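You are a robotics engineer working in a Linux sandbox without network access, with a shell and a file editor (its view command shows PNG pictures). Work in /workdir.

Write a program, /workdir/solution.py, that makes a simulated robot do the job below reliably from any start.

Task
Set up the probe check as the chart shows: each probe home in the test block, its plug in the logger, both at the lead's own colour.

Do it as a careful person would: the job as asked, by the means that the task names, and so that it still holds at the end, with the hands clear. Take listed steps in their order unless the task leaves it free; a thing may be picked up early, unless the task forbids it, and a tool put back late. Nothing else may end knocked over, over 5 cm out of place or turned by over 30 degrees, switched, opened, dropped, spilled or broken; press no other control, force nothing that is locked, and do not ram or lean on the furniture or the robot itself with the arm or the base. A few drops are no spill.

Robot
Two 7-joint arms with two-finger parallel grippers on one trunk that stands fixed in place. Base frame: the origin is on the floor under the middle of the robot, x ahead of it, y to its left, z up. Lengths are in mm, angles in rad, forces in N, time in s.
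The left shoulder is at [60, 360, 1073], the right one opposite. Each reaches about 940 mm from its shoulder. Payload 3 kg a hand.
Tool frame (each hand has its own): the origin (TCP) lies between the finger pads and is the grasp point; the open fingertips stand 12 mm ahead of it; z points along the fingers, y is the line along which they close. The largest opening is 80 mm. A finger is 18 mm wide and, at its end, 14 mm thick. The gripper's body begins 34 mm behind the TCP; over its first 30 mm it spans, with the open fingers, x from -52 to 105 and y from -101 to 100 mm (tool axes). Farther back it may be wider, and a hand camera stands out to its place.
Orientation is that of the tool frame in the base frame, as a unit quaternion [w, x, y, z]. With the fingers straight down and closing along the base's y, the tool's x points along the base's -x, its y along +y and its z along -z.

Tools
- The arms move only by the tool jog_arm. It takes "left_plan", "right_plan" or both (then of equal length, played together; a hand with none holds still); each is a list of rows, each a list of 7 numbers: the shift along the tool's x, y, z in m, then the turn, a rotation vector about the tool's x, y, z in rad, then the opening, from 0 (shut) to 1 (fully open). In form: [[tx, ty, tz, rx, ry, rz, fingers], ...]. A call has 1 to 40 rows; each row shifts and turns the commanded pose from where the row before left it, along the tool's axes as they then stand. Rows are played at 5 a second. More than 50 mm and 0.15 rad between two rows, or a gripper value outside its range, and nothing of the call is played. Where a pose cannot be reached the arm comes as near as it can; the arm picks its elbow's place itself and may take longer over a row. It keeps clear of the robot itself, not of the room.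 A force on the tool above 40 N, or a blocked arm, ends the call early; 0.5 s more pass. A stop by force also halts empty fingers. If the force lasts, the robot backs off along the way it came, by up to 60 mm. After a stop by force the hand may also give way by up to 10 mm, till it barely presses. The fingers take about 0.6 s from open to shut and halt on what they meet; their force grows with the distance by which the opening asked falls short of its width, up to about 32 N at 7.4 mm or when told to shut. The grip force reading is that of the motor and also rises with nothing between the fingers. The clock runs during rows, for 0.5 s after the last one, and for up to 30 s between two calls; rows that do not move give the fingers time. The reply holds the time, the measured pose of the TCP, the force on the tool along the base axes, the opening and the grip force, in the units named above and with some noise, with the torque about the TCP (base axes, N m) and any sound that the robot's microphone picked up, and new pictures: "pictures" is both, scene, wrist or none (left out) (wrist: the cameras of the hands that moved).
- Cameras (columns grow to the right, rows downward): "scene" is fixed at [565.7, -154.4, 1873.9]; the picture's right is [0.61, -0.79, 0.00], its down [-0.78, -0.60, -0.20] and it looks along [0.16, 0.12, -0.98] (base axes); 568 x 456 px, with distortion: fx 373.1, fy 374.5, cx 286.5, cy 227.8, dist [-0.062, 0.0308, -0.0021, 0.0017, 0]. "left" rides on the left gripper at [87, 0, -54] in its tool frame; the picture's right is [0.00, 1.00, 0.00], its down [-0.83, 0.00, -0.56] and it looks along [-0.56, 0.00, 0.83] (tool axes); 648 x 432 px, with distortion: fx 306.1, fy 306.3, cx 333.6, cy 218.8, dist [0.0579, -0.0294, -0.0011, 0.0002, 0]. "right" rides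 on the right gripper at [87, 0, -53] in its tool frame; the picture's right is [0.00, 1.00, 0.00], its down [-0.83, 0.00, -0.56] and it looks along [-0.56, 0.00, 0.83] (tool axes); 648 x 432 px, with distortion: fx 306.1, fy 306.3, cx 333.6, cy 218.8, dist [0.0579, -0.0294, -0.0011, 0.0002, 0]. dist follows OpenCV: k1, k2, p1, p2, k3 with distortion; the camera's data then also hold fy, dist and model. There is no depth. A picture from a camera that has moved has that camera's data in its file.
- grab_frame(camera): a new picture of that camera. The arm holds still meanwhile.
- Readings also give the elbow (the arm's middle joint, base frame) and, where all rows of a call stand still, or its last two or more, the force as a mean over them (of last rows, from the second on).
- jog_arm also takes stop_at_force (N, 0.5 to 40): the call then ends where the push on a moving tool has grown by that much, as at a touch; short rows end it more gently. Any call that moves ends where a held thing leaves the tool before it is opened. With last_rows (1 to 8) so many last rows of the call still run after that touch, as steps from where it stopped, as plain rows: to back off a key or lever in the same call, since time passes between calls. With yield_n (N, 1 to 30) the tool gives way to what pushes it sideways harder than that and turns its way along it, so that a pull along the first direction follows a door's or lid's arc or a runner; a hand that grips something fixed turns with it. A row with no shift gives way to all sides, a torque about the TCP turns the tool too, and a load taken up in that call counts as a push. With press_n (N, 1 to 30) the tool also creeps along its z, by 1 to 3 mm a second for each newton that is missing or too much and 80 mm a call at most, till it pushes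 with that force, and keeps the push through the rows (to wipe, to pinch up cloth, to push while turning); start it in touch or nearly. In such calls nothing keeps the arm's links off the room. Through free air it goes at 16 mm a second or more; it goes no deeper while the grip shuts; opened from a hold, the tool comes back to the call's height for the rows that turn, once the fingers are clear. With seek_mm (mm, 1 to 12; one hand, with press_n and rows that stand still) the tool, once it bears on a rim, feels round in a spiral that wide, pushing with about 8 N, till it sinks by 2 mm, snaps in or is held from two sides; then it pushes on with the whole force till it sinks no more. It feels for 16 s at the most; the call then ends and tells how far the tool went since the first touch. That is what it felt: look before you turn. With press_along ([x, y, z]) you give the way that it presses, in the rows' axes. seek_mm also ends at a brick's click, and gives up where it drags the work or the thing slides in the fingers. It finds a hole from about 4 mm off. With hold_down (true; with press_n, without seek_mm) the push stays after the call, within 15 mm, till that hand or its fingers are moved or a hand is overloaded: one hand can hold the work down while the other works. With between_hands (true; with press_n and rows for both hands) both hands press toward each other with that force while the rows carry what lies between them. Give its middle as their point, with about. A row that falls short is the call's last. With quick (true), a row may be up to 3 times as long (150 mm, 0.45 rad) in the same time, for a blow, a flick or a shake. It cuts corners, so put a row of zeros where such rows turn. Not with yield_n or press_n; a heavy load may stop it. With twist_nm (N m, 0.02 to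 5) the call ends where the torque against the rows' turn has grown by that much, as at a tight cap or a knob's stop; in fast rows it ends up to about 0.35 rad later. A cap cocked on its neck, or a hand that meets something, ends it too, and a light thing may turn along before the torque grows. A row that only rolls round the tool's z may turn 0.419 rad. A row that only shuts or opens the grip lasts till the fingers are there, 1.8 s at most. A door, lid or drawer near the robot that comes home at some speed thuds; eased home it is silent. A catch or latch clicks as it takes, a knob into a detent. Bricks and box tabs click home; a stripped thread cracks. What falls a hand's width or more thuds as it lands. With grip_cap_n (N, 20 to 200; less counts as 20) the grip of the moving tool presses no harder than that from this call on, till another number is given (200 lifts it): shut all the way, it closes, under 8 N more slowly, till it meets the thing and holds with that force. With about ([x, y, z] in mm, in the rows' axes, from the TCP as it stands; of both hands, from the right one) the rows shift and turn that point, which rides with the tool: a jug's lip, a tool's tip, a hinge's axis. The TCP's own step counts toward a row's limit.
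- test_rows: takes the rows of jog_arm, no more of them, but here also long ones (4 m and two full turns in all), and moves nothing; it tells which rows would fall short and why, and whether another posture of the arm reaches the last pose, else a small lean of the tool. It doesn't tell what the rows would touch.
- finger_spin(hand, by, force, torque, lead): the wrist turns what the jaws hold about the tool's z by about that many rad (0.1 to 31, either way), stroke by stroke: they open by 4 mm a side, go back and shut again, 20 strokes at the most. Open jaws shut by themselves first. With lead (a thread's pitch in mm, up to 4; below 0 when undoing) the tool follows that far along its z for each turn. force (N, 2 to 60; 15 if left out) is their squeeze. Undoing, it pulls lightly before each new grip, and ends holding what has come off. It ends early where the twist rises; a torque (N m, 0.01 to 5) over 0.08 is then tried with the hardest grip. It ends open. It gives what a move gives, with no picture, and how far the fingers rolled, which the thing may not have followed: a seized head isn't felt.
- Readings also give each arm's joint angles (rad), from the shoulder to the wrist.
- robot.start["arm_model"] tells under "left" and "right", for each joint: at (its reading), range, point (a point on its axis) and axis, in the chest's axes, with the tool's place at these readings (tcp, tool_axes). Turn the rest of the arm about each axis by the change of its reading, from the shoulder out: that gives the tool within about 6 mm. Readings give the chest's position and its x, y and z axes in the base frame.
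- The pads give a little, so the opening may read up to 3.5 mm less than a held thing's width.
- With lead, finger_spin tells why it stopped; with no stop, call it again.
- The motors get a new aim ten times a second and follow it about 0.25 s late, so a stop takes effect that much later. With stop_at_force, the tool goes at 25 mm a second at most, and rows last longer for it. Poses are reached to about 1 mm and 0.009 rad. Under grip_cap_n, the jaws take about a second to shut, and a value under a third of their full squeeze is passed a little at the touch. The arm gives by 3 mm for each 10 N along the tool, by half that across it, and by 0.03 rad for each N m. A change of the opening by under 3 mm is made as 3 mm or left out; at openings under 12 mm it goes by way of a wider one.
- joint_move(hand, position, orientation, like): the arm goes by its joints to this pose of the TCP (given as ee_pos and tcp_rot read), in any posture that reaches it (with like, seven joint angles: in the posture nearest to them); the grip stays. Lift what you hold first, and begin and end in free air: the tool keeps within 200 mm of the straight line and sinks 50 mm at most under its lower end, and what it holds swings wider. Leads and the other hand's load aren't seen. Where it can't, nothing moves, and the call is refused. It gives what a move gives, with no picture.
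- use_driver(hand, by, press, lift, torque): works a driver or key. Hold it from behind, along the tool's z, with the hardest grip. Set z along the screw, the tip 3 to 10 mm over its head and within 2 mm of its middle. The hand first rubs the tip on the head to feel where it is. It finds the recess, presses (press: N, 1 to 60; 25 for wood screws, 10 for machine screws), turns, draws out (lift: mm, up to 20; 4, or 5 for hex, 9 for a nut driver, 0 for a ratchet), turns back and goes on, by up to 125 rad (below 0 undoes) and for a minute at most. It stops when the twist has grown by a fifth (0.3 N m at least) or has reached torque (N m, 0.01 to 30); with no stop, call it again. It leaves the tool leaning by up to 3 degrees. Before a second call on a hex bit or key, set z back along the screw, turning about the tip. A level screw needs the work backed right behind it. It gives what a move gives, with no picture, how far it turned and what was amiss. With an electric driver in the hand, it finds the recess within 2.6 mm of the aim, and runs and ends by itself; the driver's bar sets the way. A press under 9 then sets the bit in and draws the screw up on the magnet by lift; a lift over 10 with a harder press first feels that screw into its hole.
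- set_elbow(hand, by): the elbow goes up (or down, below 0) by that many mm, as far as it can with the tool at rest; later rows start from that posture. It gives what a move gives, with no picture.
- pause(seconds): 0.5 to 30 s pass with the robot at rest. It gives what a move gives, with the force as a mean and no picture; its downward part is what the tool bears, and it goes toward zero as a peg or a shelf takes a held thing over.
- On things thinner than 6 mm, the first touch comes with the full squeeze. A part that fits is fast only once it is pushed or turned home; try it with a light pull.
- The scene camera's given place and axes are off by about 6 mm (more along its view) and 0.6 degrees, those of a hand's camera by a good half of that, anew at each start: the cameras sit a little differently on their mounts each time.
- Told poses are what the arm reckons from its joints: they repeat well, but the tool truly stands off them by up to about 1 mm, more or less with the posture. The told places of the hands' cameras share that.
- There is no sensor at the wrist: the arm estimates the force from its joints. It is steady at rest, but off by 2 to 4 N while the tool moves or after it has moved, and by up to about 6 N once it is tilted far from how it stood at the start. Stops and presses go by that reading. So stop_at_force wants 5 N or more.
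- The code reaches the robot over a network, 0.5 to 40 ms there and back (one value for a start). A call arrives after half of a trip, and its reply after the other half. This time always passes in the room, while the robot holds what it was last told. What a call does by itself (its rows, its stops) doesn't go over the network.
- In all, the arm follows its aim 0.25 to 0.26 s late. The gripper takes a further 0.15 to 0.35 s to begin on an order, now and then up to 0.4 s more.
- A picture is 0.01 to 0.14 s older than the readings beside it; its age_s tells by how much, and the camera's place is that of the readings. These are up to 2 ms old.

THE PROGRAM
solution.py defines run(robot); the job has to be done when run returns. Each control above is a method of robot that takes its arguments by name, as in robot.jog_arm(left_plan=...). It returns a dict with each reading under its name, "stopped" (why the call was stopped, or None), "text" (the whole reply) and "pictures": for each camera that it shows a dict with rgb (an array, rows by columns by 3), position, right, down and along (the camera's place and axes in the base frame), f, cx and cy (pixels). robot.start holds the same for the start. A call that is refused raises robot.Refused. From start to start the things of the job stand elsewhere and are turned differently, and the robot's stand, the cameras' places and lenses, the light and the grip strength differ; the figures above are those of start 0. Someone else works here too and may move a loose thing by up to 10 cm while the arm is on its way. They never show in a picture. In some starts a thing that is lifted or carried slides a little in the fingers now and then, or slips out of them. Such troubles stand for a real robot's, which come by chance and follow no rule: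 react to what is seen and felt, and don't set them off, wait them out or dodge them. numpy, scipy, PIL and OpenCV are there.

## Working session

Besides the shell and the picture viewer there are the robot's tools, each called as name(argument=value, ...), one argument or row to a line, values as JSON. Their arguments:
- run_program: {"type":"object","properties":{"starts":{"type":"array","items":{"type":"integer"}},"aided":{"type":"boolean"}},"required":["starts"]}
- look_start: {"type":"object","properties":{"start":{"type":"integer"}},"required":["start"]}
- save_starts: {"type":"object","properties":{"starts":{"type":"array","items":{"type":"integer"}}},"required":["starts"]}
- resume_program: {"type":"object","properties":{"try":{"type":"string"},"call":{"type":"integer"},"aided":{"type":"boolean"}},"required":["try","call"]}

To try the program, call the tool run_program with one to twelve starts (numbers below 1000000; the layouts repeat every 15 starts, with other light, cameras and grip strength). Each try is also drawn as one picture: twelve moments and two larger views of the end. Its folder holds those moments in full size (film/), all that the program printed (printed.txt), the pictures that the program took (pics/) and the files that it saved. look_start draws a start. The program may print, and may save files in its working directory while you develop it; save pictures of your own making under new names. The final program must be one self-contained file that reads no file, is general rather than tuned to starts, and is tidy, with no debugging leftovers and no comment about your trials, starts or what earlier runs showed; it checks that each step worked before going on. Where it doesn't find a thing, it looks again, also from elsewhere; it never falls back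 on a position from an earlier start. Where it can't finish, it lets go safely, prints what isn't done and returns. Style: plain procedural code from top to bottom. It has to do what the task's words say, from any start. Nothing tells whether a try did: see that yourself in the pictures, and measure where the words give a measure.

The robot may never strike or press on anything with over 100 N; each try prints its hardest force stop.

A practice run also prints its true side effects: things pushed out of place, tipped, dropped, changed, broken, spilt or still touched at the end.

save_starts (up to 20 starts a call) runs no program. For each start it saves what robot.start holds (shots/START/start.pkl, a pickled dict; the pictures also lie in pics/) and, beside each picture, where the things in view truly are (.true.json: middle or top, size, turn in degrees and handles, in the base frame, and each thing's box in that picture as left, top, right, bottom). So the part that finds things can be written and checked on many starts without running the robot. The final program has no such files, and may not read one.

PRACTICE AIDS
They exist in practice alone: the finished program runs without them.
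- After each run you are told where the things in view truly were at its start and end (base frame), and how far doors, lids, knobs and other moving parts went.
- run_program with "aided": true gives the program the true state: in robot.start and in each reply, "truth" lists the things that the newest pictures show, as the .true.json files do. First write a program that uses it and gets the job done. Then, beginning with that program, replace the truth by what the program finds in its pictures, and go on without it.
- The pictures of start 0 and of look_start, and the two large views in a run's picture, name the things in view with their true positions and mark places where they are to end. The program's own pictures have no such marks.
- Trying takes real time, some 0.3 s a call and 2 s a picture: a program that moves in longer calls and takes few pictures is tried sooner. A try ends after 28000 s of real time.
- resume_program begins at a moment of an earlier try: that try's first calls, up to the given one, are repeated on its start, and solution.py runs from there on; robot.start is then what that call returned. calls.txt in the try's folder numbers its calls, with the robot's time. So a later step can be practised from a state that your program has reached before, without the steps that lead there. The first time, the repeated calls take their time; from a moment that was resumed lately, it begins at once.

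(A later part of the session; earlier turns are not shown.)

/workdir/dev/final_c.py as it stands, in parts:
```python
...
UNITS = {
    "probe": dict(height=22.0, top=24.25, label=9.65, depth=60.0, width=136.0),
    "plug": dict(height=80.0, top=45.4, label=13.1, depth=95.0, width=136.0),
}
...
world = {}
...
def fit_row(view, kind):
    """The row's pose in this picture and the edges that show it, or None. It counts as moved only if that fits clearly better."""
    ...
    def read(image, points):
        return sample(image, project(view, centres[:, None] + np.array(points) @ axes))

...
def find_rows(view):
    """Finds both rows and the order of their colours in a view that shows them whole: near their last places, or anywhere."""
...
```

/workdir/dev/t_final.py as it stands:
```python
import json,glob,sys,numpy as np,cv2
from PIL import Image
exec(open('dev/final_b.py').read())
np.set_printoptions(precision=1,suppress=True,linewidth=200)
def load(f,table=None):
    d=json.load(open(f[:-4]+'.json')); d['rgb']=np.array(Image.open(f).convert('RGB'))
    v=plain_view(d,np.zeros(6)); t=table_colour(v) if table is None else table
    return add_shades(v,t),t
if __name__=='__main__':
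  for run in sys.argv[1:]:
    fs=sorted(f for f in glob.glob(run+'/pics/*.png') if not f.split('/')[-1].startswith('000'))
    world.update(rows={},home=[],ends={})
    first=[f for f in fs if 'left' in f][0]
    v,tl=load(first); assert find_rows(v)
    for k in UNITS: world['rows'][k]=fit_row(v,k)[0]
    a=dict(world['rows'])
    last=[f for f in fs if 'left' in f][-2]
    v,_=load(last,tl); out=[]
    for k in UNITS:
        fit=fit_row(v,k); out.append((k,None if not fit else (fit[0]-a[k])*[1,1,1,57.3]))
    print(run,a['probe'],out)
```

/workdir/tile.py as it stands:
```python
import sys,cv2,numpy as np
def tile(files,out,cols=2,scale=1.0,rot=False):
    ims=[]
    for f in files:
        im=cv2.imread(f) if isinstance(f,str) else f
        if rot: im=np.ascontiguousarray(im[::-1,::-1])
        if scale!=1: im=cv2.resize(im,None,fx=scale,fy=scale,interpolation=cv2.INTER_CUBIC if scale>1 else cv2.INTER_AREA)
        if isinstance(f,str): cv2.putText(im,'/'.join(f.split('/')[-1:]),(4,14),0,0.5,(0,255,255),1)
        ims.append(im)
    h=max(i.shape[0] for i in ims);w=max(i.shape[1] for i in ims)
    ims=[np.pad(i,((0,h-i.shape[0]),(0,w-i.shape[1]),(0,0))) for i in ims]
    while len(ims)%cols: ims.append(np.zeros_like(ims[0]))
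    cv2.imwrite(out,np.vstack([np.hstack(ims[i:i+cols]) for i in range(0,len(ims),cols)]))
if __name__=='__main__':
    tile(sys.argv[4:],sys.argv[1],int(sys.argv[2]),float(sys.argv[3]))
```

View /workdir/pics/c3.png

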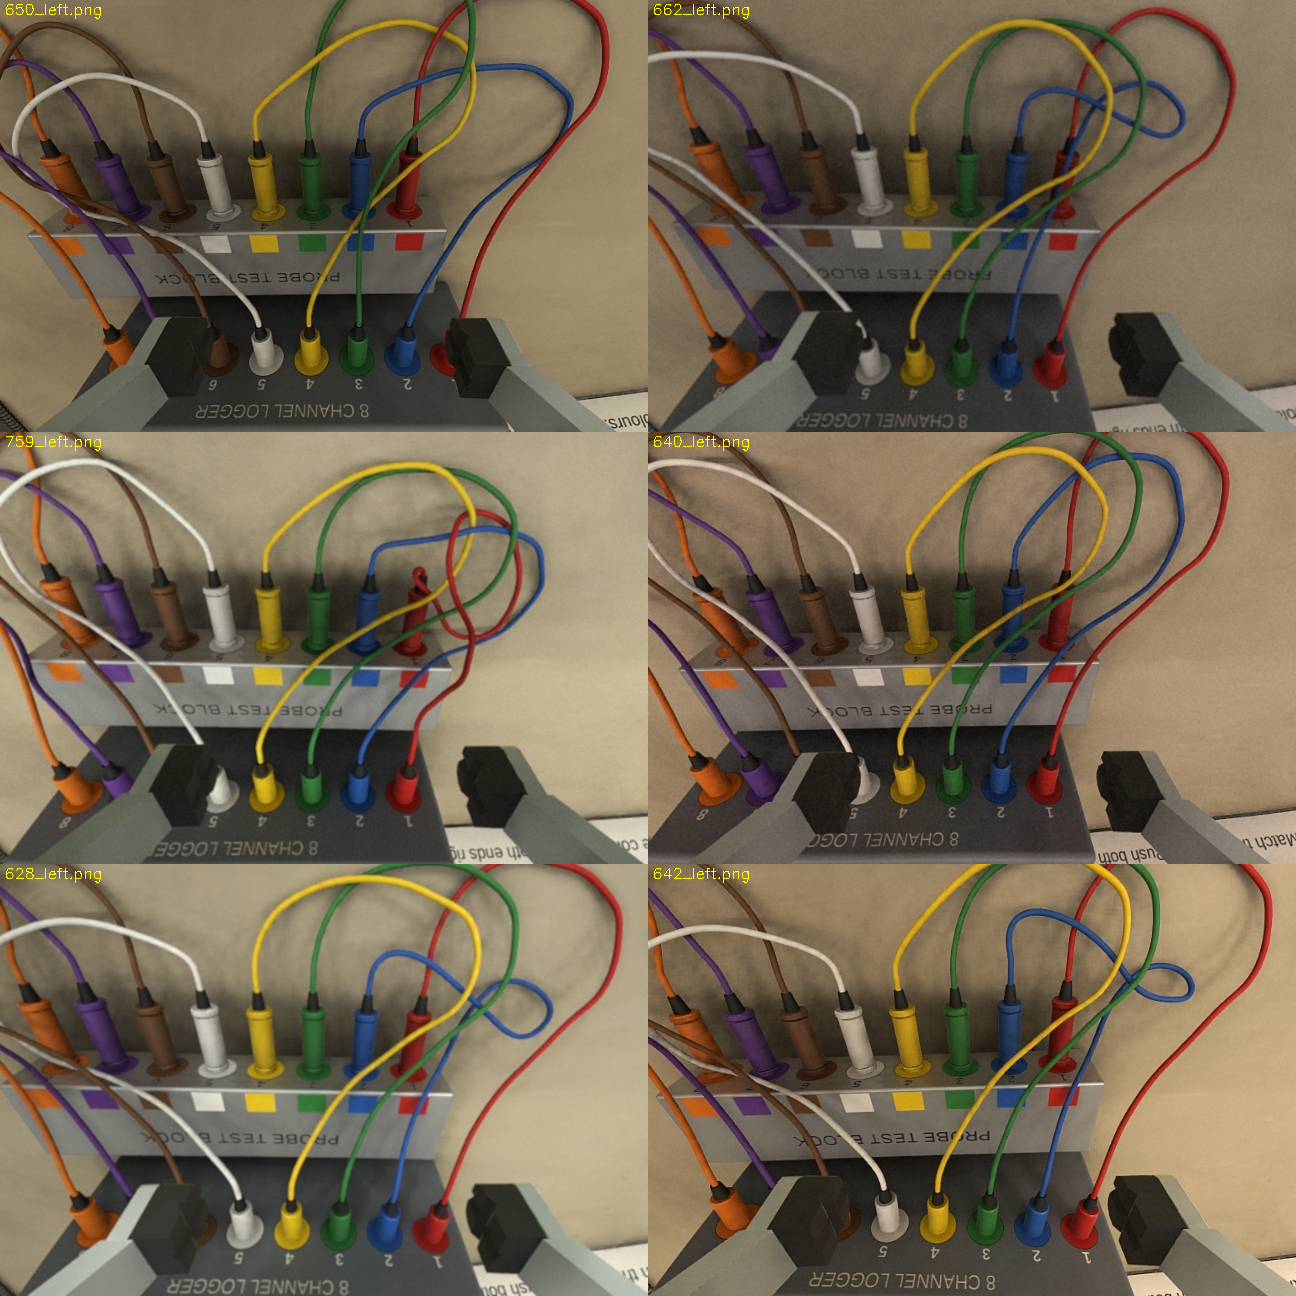

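View /workdir/pics/c4.png

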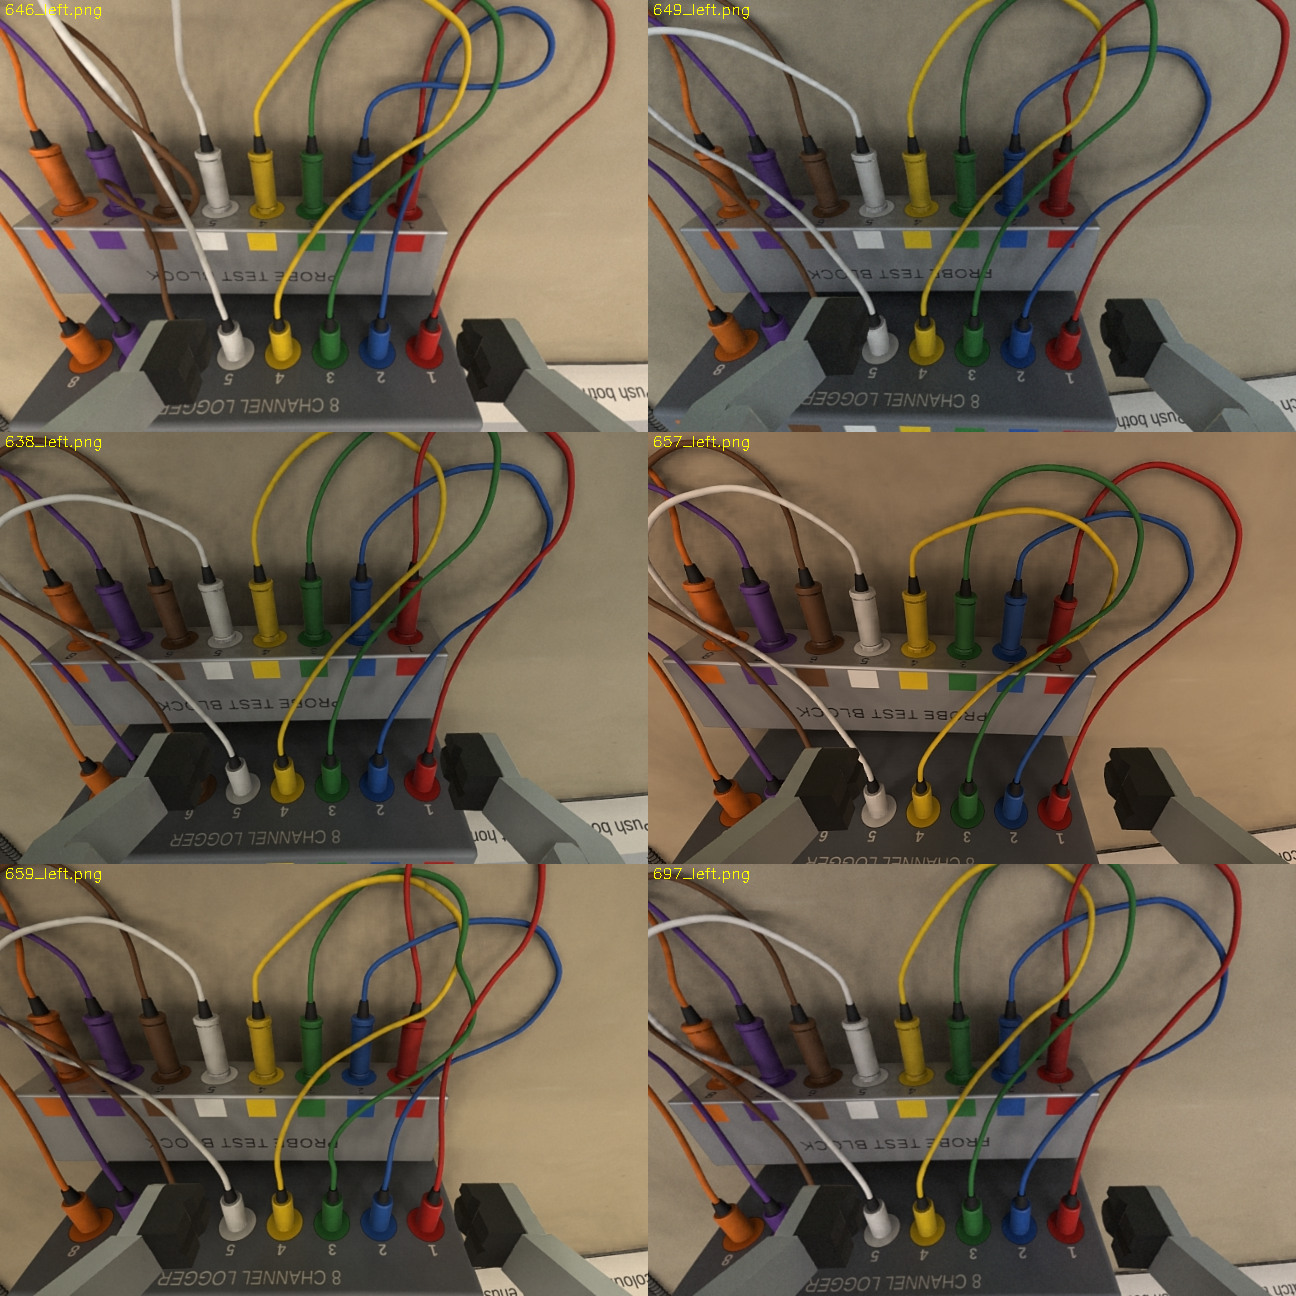

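```bash
cd /workdir && cat > dev/t_final2.py <<'EOF'
import sys
args=sys.argv[1:]; sys.argv=sys.argv[:1]
exec(open('dev/t_final.py').read())
for run in args:
    fs=sorted(f for f in glob.glob(run+'/pics/*.png') if not f.split('/')[-1].startswith('000'))
    world.update(rows={},home=[],ends={})
    v,tl=load([f for f in fs if 'left' in f][0]); assert find_rows(v)
    for k in UNITS: world['rows'][k]=fit_row(v,k)[0]
    a=dict(world['rows'])
    for f in [f for f in fs if 'left' in f][-4:]+[f for f in fs if 'right' in f][-2:]:
        v,_=load(f,tl if 'left' in f else load([g for g in fs if 'right' in g][0])[1]); out=[]
        for k in UNITS:
            fit=fit_row(v,k); out.append((k,None if not fit else (fit[0]-a[k])*[1,1,1,57.3]))
        print(f,out)
EOF
python dev/t_final2.py runs/036_start138 runs/036_start140
```

```text
runs/036_start138/pics/507_left.png [('probe', None), ('plug', None)]
runs/036_start138/pics/517_left.png [('probe', None), ('plug', array([-2.9, -1.1,  4.1, -0.7]))]
runs/036_start138/pics/628_left.png [('probe', None), ('plug', None)]
runs/036_start138/pics/629_left.png [('probe', array([ 1.4, -0.2,  0. , -0.1])), ('plug', array([-1.1, -2.1,  4.5, -0.7]))]
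runs/036_start138/pics/631_right.png [('probe', array([10.5, -0.9,  0.7,  0.1])), ('plug', array([ 6.9, -1. ,  0.8, -0.5]))]
runs/036_start138/pics/632_right.png [('probe', array([10.6, -1.7,  0.4,  0.2])), ('plug', array([ 7. , -1.8,  0.5, -0.6]))]
runs/036_start140/pics/521_left.png [('probe', array([-1.2,  1.6,  3.1, -0.1])), ('plug', array([-3.7,  1.3,  2.5, -0.1]))]
runs/036_start140/pics/531_left.png [('probe', array([-0.4, -0. ,  0. , -0.1])), ('plug', array([-4.1,  1.1,  2.4, -0.4]))]
runs/036_start140/pics/642_left.png [('probe', None), ('plug', None)]
runs/036_start140/pics/643_left.png [('probe', None), ('plug', array([-2.2, -0. ,  3.6, -0.4]))]
runs/036_start140/pics/645_right.png [('probe', array([ 7.5,  0.8, -1.9,  0. ])), ('plug', array([ 2.1,  0.7, -1.4, -0.9]))]
runs/036_start140/pics/646_right.png [('probe', array([ 8. ,  1. , -0.6,  0. ])), ('plug', array([ 4.8,  1. , -3. , -0.5]))]
```

```bash
cd /workdir && python - <<'EOF'
import json,glob,numpy as np
for s in (132,150,129,149):
    fs=sorted(glob.glob(f'runs/036_start{s}/pics/*.json'),key=lambda f:int(f.split('/')[-1].split('_')[0]))
    out=[]
    for f in fs:
        d=json.load(open(f)); n=f.split('/')[-1][:-5]
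        if 'position' not in d: continue
        p=np.round(d['position']).astype(int)
        out.append(f"{n.split('_')[0]}{n.split('_')[1][0]}({p[0]},{p[1]},{p[2]})")
    print(s,len(out)); 
    if s in (132,150): print(' '.join(out))
EOF
```

```text
132 196
000l(438,190,1173) 000s(466,-170,1873) 000r(386,-259,1170) 002l(465,0,1035) 003l(466,-13,1027) 005l(497,-14,922) 006l(528,-103,896) 008l(614,-3,988) 009l(543,120,888) 011l(510,41,905) 012l(567,195,1041) 014l(632,195,1041) 017r(468,-76,1027) 018r(499,-74,920) 020r(530,13,895) 021r(616,-84,988) 022r(545,-209,888) 024r(512,-129,906) 025r(567,-284,1041) 027r(632,-284,1040) 029r(567,-285,1040) 030r(612,-291,883) 037r(614,-281,859) 044r(490,-154,881) 049r(504,-155,816) 051r(510,-155,815) 054r(524,-155,815) 073r(536,-156,859) 074r(566,-285,1041) 076r(648,220,882) 082r(644,212,859) 091r(488,-124,880) 096r(504,-123,817) 097r(510,-123,815) 101r(524,-124,816) 118r(537,-123,859) 121l(567,196,1041) 122l(534,351,872) 131l(518,344,873) 137l(524,332,848) 143l(486,5,870) 148l(502,4,806) 149l(508,4,807) 152l(524,4,807) 169l(540,5,860) 171l(568,195,1041) 173r(625,-399,872) 179r(624,-385,848) 185r(496,-27,946) 192l(461,-37,872) 197l(474,-45,850) 198l(488,-28,870) 203l(503,-27,808) 204l(511,-28,807) 207l(525,-28,807) 224l(540,-27,861) 225l(565,195,1039) 226l(594,217,873) 232l(607,209,850) 238l(487,70,872) 242l(503,68,808) 243l(509,68,807) 246l(524,68,808) 263l(540,68,860) 266r(566,-284,1040) 267r(743,-451,872) 273r(738,-435,848) 278r(486,-89,870) 283r(502,-90,806) 284r(510,-90,806) 287r(524,-90,806) 304r(538,-91,859) 305r(566,-284,1041) 307l(805,334,859) 312l(793,292,850) 318l(477,-60,947) 325r(458,-62,872) 334r(476,-21,873) 339r(490,-26,850) 340r(487,-60,873) 345r(505,-60,808) 346r(512,-61,807) 349r(526,-61,807) 365r(539,-60,859) 367l(566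,195,1041) 370r(786,-380,861) 375r(802,-366,838) 381r(471,36,947) 388l(459,46,872) 396l(448,5,874) 402l(479,-16,849) 403l(486,37,869) 407l(503,37,805) 408l(510,37,806) 411l(526,38,806) 430l(562,37,806) 432l(506,37,810) 433l(509,37,808) 434l(514,36,809) 437l(528,36,808) 454l(541,36,860) 455l(567,196,1040) 456l(506,73,874) 465l(541,47,873) 470l(526,74,849) 471l(450,246,947) 476l(542,115,872) 485l(523,153,872) 490l(532,162,850) 491l(604,-34,930) 495l(622,-33,865) 496l(629,-33,865) 499l(642,-33,865) 510l(640,-33,917) 511l(566,196,1040) 512l(494,188,873) 517l(505,199,850) 518l(609,31,928) 522l(624,29,867) 523l(628,29,863) 524l(632,30,864) 528l(645,29,864) 538l(640,31,916) 539l(566,196,1040) 540l(525,66,872) 545l(530,80,849) 546l(607,-1,928) 550l(622,-1,864) 551l(630,-1,864) 555l(643,-1,864) 565l(640,0,916) 566l(566,194,1042) 567l(591,143,872) 569l(543,258,989) 571l(542,259,1008) 573l(544,175,1039) 575l(674,216,1037) 577l(506,-5,1009) 579l(662,16,1068) 581l(634,326,1008) 583l(584,404,1068) 587r(544,-265,1037) 589r(673,-305,1038) 591r(504,-84,1008) 593r(685,-105,1067) 595r(634,-416,1006) 597r(584,-494,1068) 600l(532,259,1038) 601l(451,92,892) 611l(563,213,1008) 612l(643,195,872) 621l(656,192,874) 626l(644,187,849) 627l(610,65,928) 631l(622,63,864) 632l(631,62,863) 635l(644,62,864) 645l(640,63,916) 648r(566,-285,1040) 649r(522,-208,872) 654r(538,-217,847) 655r(609,-63,925) 659r(625,-64,861) 660r(629,-65,863) 661r(633,-65,863) 664r(646,-64,863) 674r(639,-65,915) 675r(564,-284,1039) 676r(581,-261,871) 682r(590,-273,848) 683r(607,-97,926) 687r(621,-98,864) 688r(630,-97,862) 691r(643,-97,863) 701r(639,-98,916) 702r(565,-284,1040) 703r(497,-325,872) 708r(510,-335,849) 709r(609,-130,929) 714r(621,-131,866) 715r(626,-131,868) 716r(627,-132,868) 719r(643,-131,867) 730r(638,-128,916) 731r(567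,-285,1039) 732r(488,-266,872) 737r(503,-274,849) 738r(608,-160,927) 742r(623,-162,862) 743r(630,-161,862) 746r(643,-161,862) 757r(639,-162,916) 759l(556,15,945) 760l(648,11,1003) 762r(558,-104,946) 763r(648,-110,1003)
150 180
000l(476,162,1167) 000s(197,-714,1298) 000r(537,-274,1124) 002l(464,1,1035) 003l(458,16,1028) 005l(488,17,921) 006l(520,-71,896) 008l(605,26,988) 009l(536,151,888) 011l(502,70,907) 012l(567,227,1041) 014l(631,227,1041) 018r(456,-43,1027) 019r(488,-42,921) 021r(519,45,895) 022r(606,-54,989) 023r(535,-178,886) 025r(502,-96,906) 026r(565,-253,1040) 028r(632,-253,1040) 029r(565,-253,1040) 031r(554,-258,872) 038r(555,-241,849) 045r(480,-129,870) 051r(496,-130,806) 052r(503,-130,806) 056r(517,-128,807) 075r(531,-129,859) 077l(566,227,1040) 078l(527,269,872) 084l(530,253,850) 091l(475,30,870) 096l(492,30,811) 097l(499,30,810) 101l(512,30,810) 118l(527,32,861) 119l(566,227,1041) 122r(666,-385,871) 128r(662,-370,848) 135r(413,-2,947) 142l(454,-6,873) 147l(467,-16,850) 148l(477,-2,871) 153l(491,0,806) 154l(499,1,808) 157l(513,1,806) 175l(527,0,862) 177r(566,-253,1039) 180l(646,350,873) 185l(640,333,848) 192l(414,-98,947) 199r(452,-91,872) 204r(467,-76,848) 205r(479,-99,873) 210r(493,-99,808) 211r(500,-97,807) 214r(515,-97,807) 231r(529,-96,859) 232r(565,-253,1040) 233r(718,-373,873) 239r(722,-356,848) 245r(478,-68,870) 249r(494,-66,806) 250r(502,-66,807) 253r(516,-66,807) 270r(530,-64,860) 272l(566,227,1042) 273l(736,320,873) 279l(732,303,849) 284l(475,95,869) 289l(489,94,805) 290l(497,93,805) 291l(492,94,804) 292l(495,94,804) 295l(509,95,804) 312l(526,96,861) 313l(566,227,1041) 316r(685,-162,1038) 317r(802,-342,860) 326r(684,-161,1009) 328r(544,-232,1038) 330r(674,-272,1037) 332r(684,-153,1038) 333r(817,-387,881) 344r(682,-301,1008) 345r(817,-418,861) 353r(682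,-303,1038) 354r(727,-469,891) 365r(684,-411,1008) 366r(700,-490,872) 375r(698,-472,872) 380r(748,-504,849) 387r(417,63,947) 393l(452,-36,873) 398l(466,-24,848) 399l(475,61,872) 404l(490,62,806) 405l(497,62,805) 408l(511,63,806) 424l(527,64,861) 426r(566,-253,1039) 428l(792,318,860) 434l(812,304,839) 439l(482,-31,946) 446r(452,-37,871) 452r(469,-17,848) 453r(479,-33,871) 457r(494,-34,805) 458r(502,-33,805) 461r(516,-33,804) 477r(529,-33,859) 479l(566,227,1039) 481l(531,183,873) 486l(545,192,850) 487l(592,70,926) 491l(609,71,865) 492l(612,71,863) 493l(615,71,863) 496l(628,71,863) 506l(624,71,917) 507l(566,226,1043) 509l(492,137,873) 514l(509,144,849) 515l(595,6,928) 519l(612,7,864) 520l(619,6,862) 523l(631,7,863) 533l(625,8,918) 534l(565,225,1041) 536l(542,248,872) 541l(552,259,849) 542l(592,102,928) 546l(608,101,864) 547l(615,102,864) 550l(628,102,863) 560l(622,103,917) 561l(567,226,1042) 562l(516,194,872) 568l(529,206,849) 569l(594,38,929) 573l(611,38,868) 574l(620,39,867) 577l(633,39,867) 587l(625,40,918) 589r(566,-253,1040) 590r(526,-194,860) 596r(545,-200,839) 597r(588,-26,921) 601r(605,-26,855) 602r(611,-26,854) 605r(624,-25,855) 615r(626,-25,916) 616r(566,-253,1041) 617r(570,-226,872) 622r(580,-237,848) 623r(597,-58,928) 628r(610,-58,863) 629r(618,-58,864) 632r(631,-57,864) 642r(628,-58,915) 643r(566,-253,1040) 644r(497,-194,873) 649r(512,-200,848) 650r(598,-91,926) 654r(611,-91,862) 655r(619,-90,861) 658r(632,-90,861) 669r(629,-88,914) 670r(567,-252,1040) 671r(506,-280,872) 676r(514,-292,848) 677r(599,-123,928) 681r(614,-122,863) 682r(621,-122,863) 685r(634,-122,864) 695r(630,-122,915) 697l(546,47,945) 698l(636,55,1003) 701r(545,-73,946) 702r(636,-66,1003)
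129 170
149 172
```

```bash
cd /workdir && p=runs/036_start132/pics; python tile.py pics/d1.png 3 0.66 $p/411_left.png $p/430_left.png $p/437_left.png $p/456_left.png $p/470_left.png $p/471_left.png $p/566_left.png $p/567_left.png $p/569_left.png $p/600_left.png $p/601_left.png $p/611_left.png $p/612_left.png $p/621_left.png $p/626_left.png
p=runs/036_start150/pics; python tile.py pics/d2.png 3 0.66 $p/316_right.png $p/317_right.png $p/326_right.png $p/332_right.png $p/333_right.png $p/344_right.png $p/345_right.png $p/353_right.png $p/354_right.png $p/365_right.png $p/375_right.png $p/380_right.png
```

```text
(no output)
```

View /workdir/pics/d1.png

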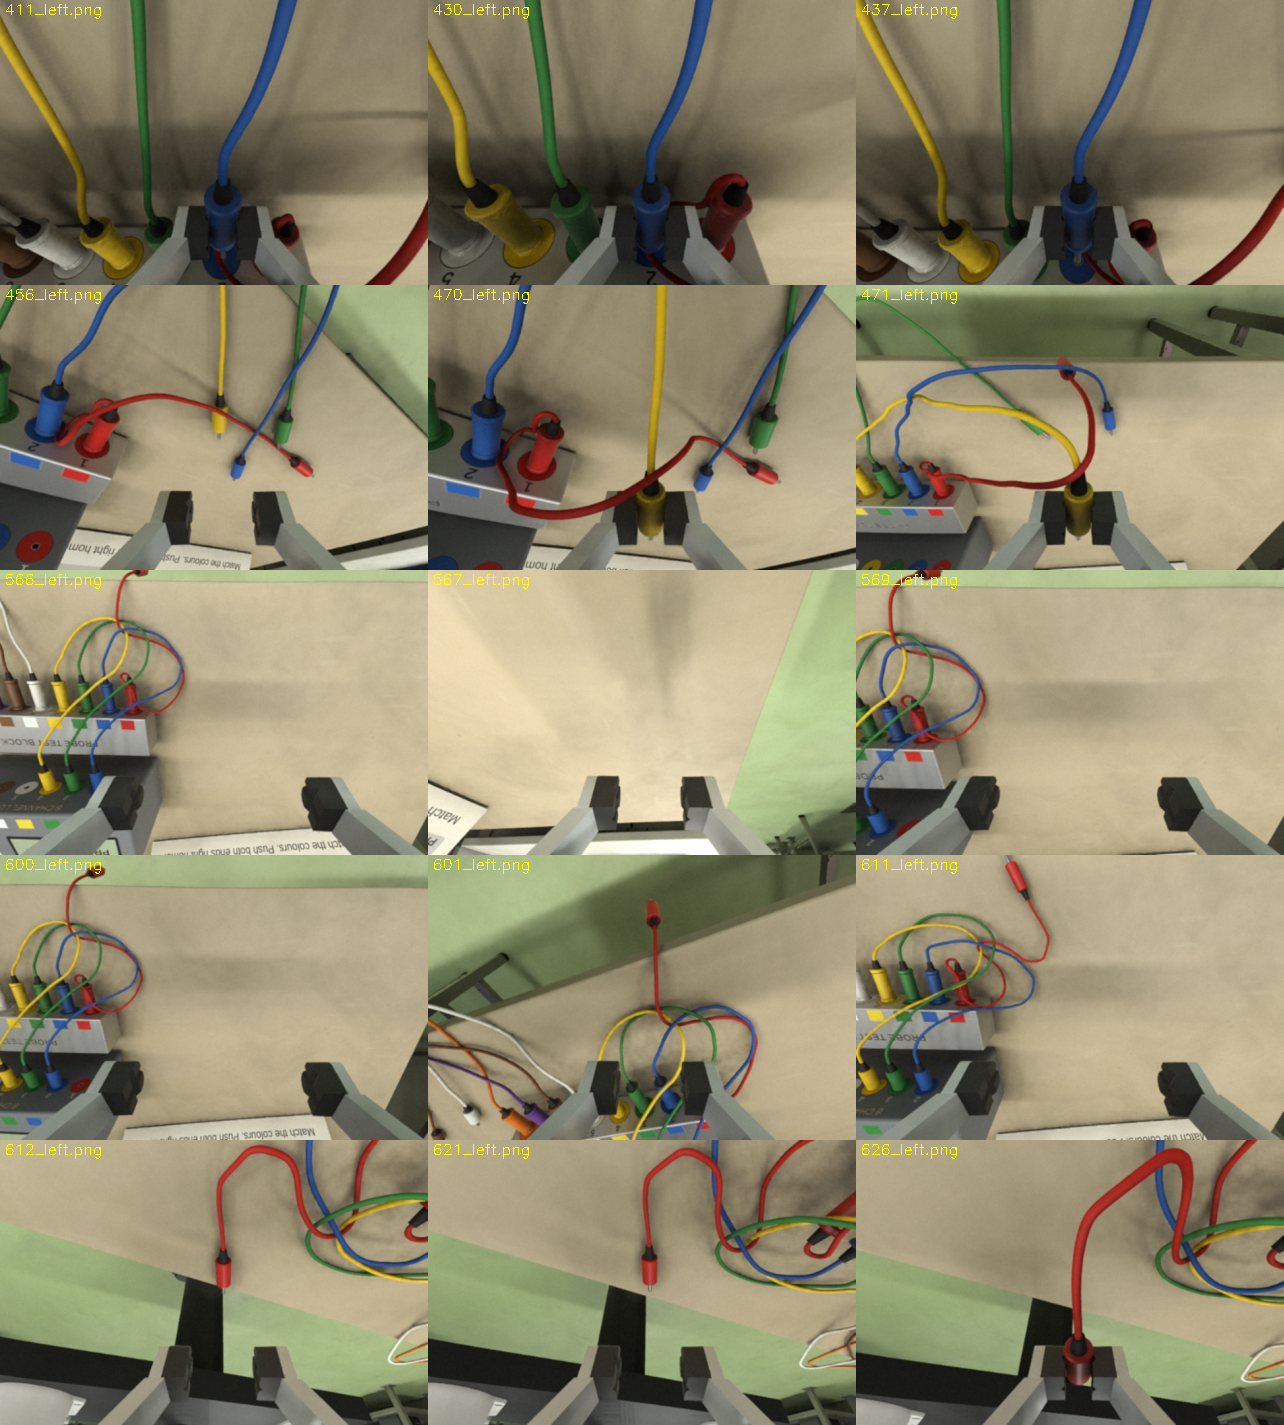

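View /workdir/pics/d2.png

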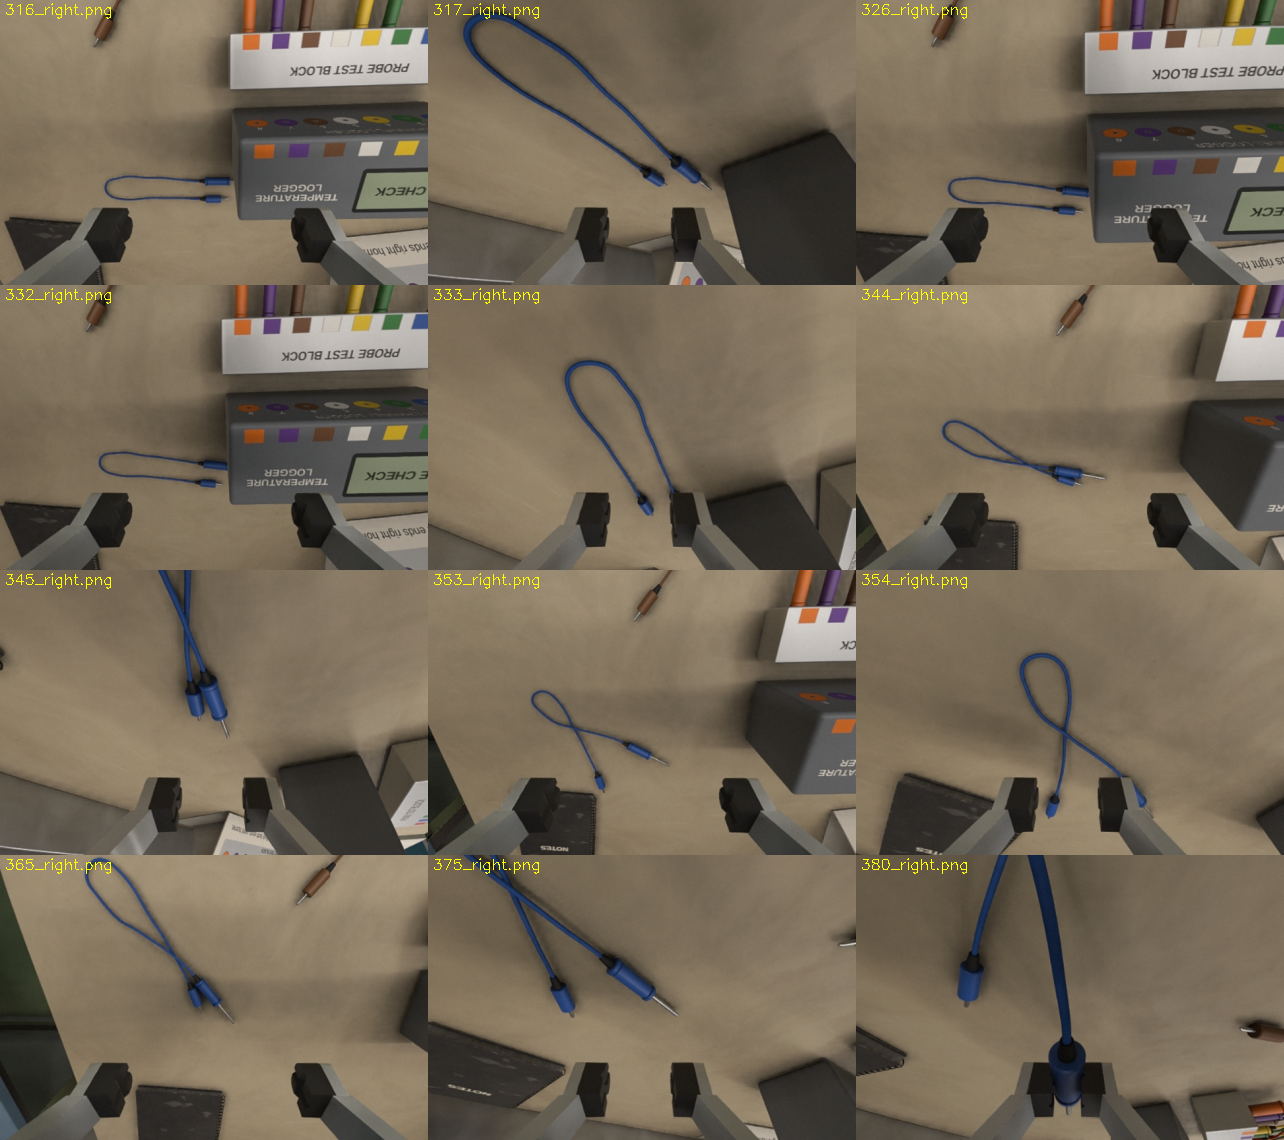

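```bash
cd /workdir && p=runs/036_start132/pics; python tile.py pics/d3.png 3 0.66 $p/012_left.png $p/076_right.png $p/082_right.png $p/121_left.png $p/171_left.png $p/225_left.png $p/226_left.png $p/232_left.png $p/238_left.png $p/242_left.png $p/263_left.png $p/307_left.png $p/367_left.png $p/403_left.png $p/455_left.png
```

```text
(no output)
```

View /workdir/pics/d3.png

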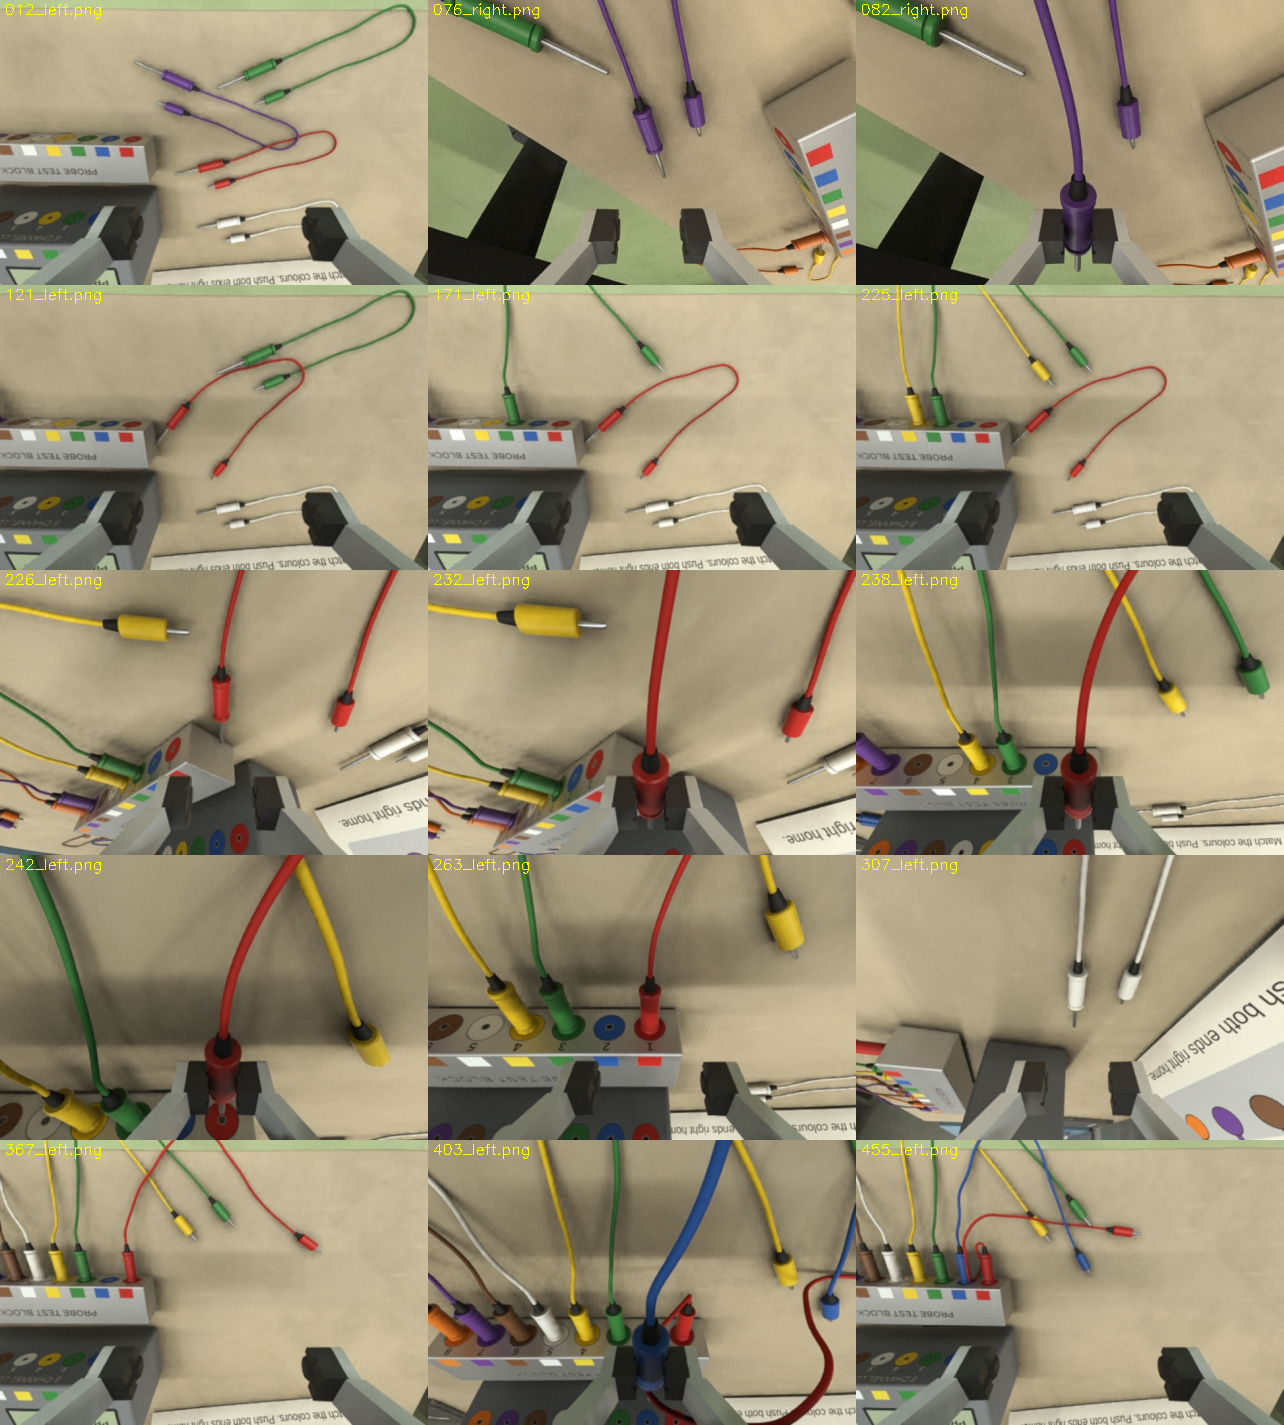

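```bash
cd /workdir && p=runs/036_start132/pics; python tile.py pics/d4.png 2 0.9 $p/381_right.png $p/388_left.png $p/396_left.png $p/402_left.png; md5sum solution.py dev/final_c.py runs/036_start128/solution.py; grep -nE '^\s*#|  # ' solution.py | grep -v -- '-----'; grep -nE '^import|^from' solution.py
```

```text
cd66225f6650cdd26d128afcb5d3f7b1  solution.py
cd66225f6650cdd26d128afcb5d3f7b1  dev/final_c.py
cd66225f6650cdd26d128afcb5d3f7b1  runs/036_start128/solution.py
22:# The block takes the probes, the logger the plugs: height of the sockets, of the top above them, and so on.
27:# Half length and radius of an end's grip, length of its pin, how deep that goes in freely, and how high to aim it.
33:# Hue in degrees and its tolerance, range of saturation, range of log brightness: all against the bare table.
1100:    # A loop may hang on the fingers, and would drag the units along on a longer way.
6:import cv2
7:import numpy as np
8:from scipy.optimize import linear_sum_assignment
9:from scipy.spatial.transform import Rotation
```

View /workdir/pics/d4.png

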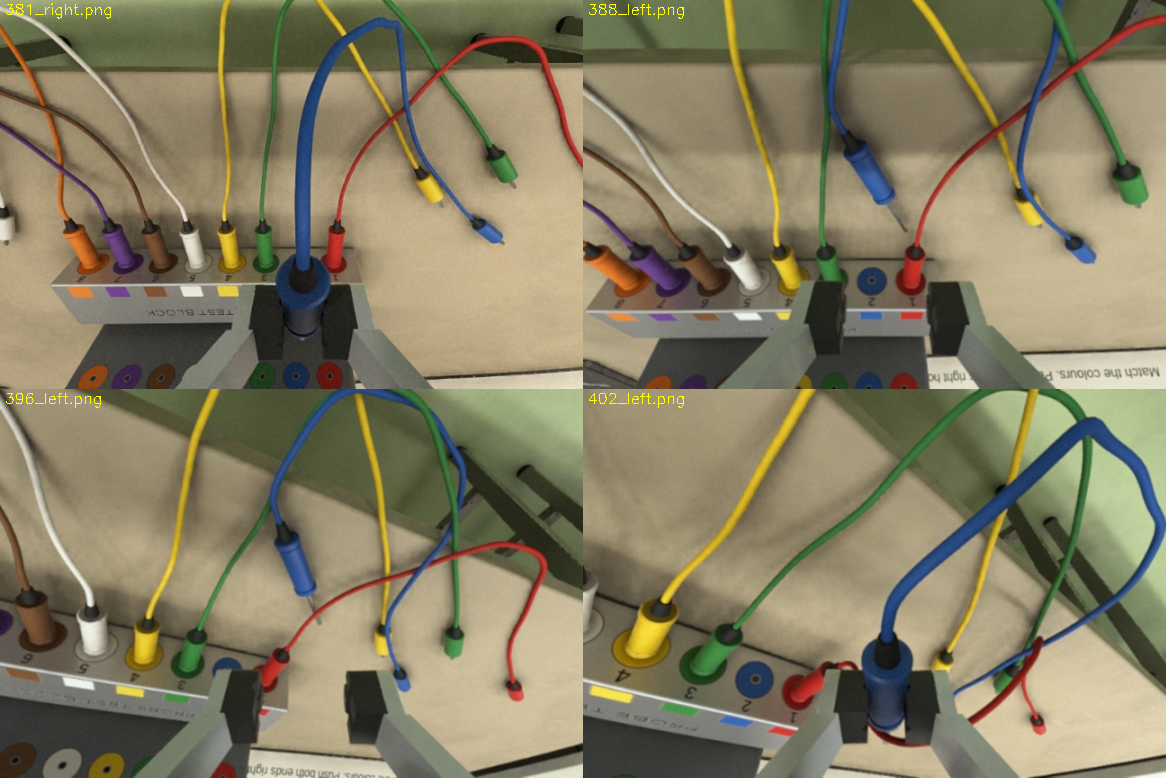

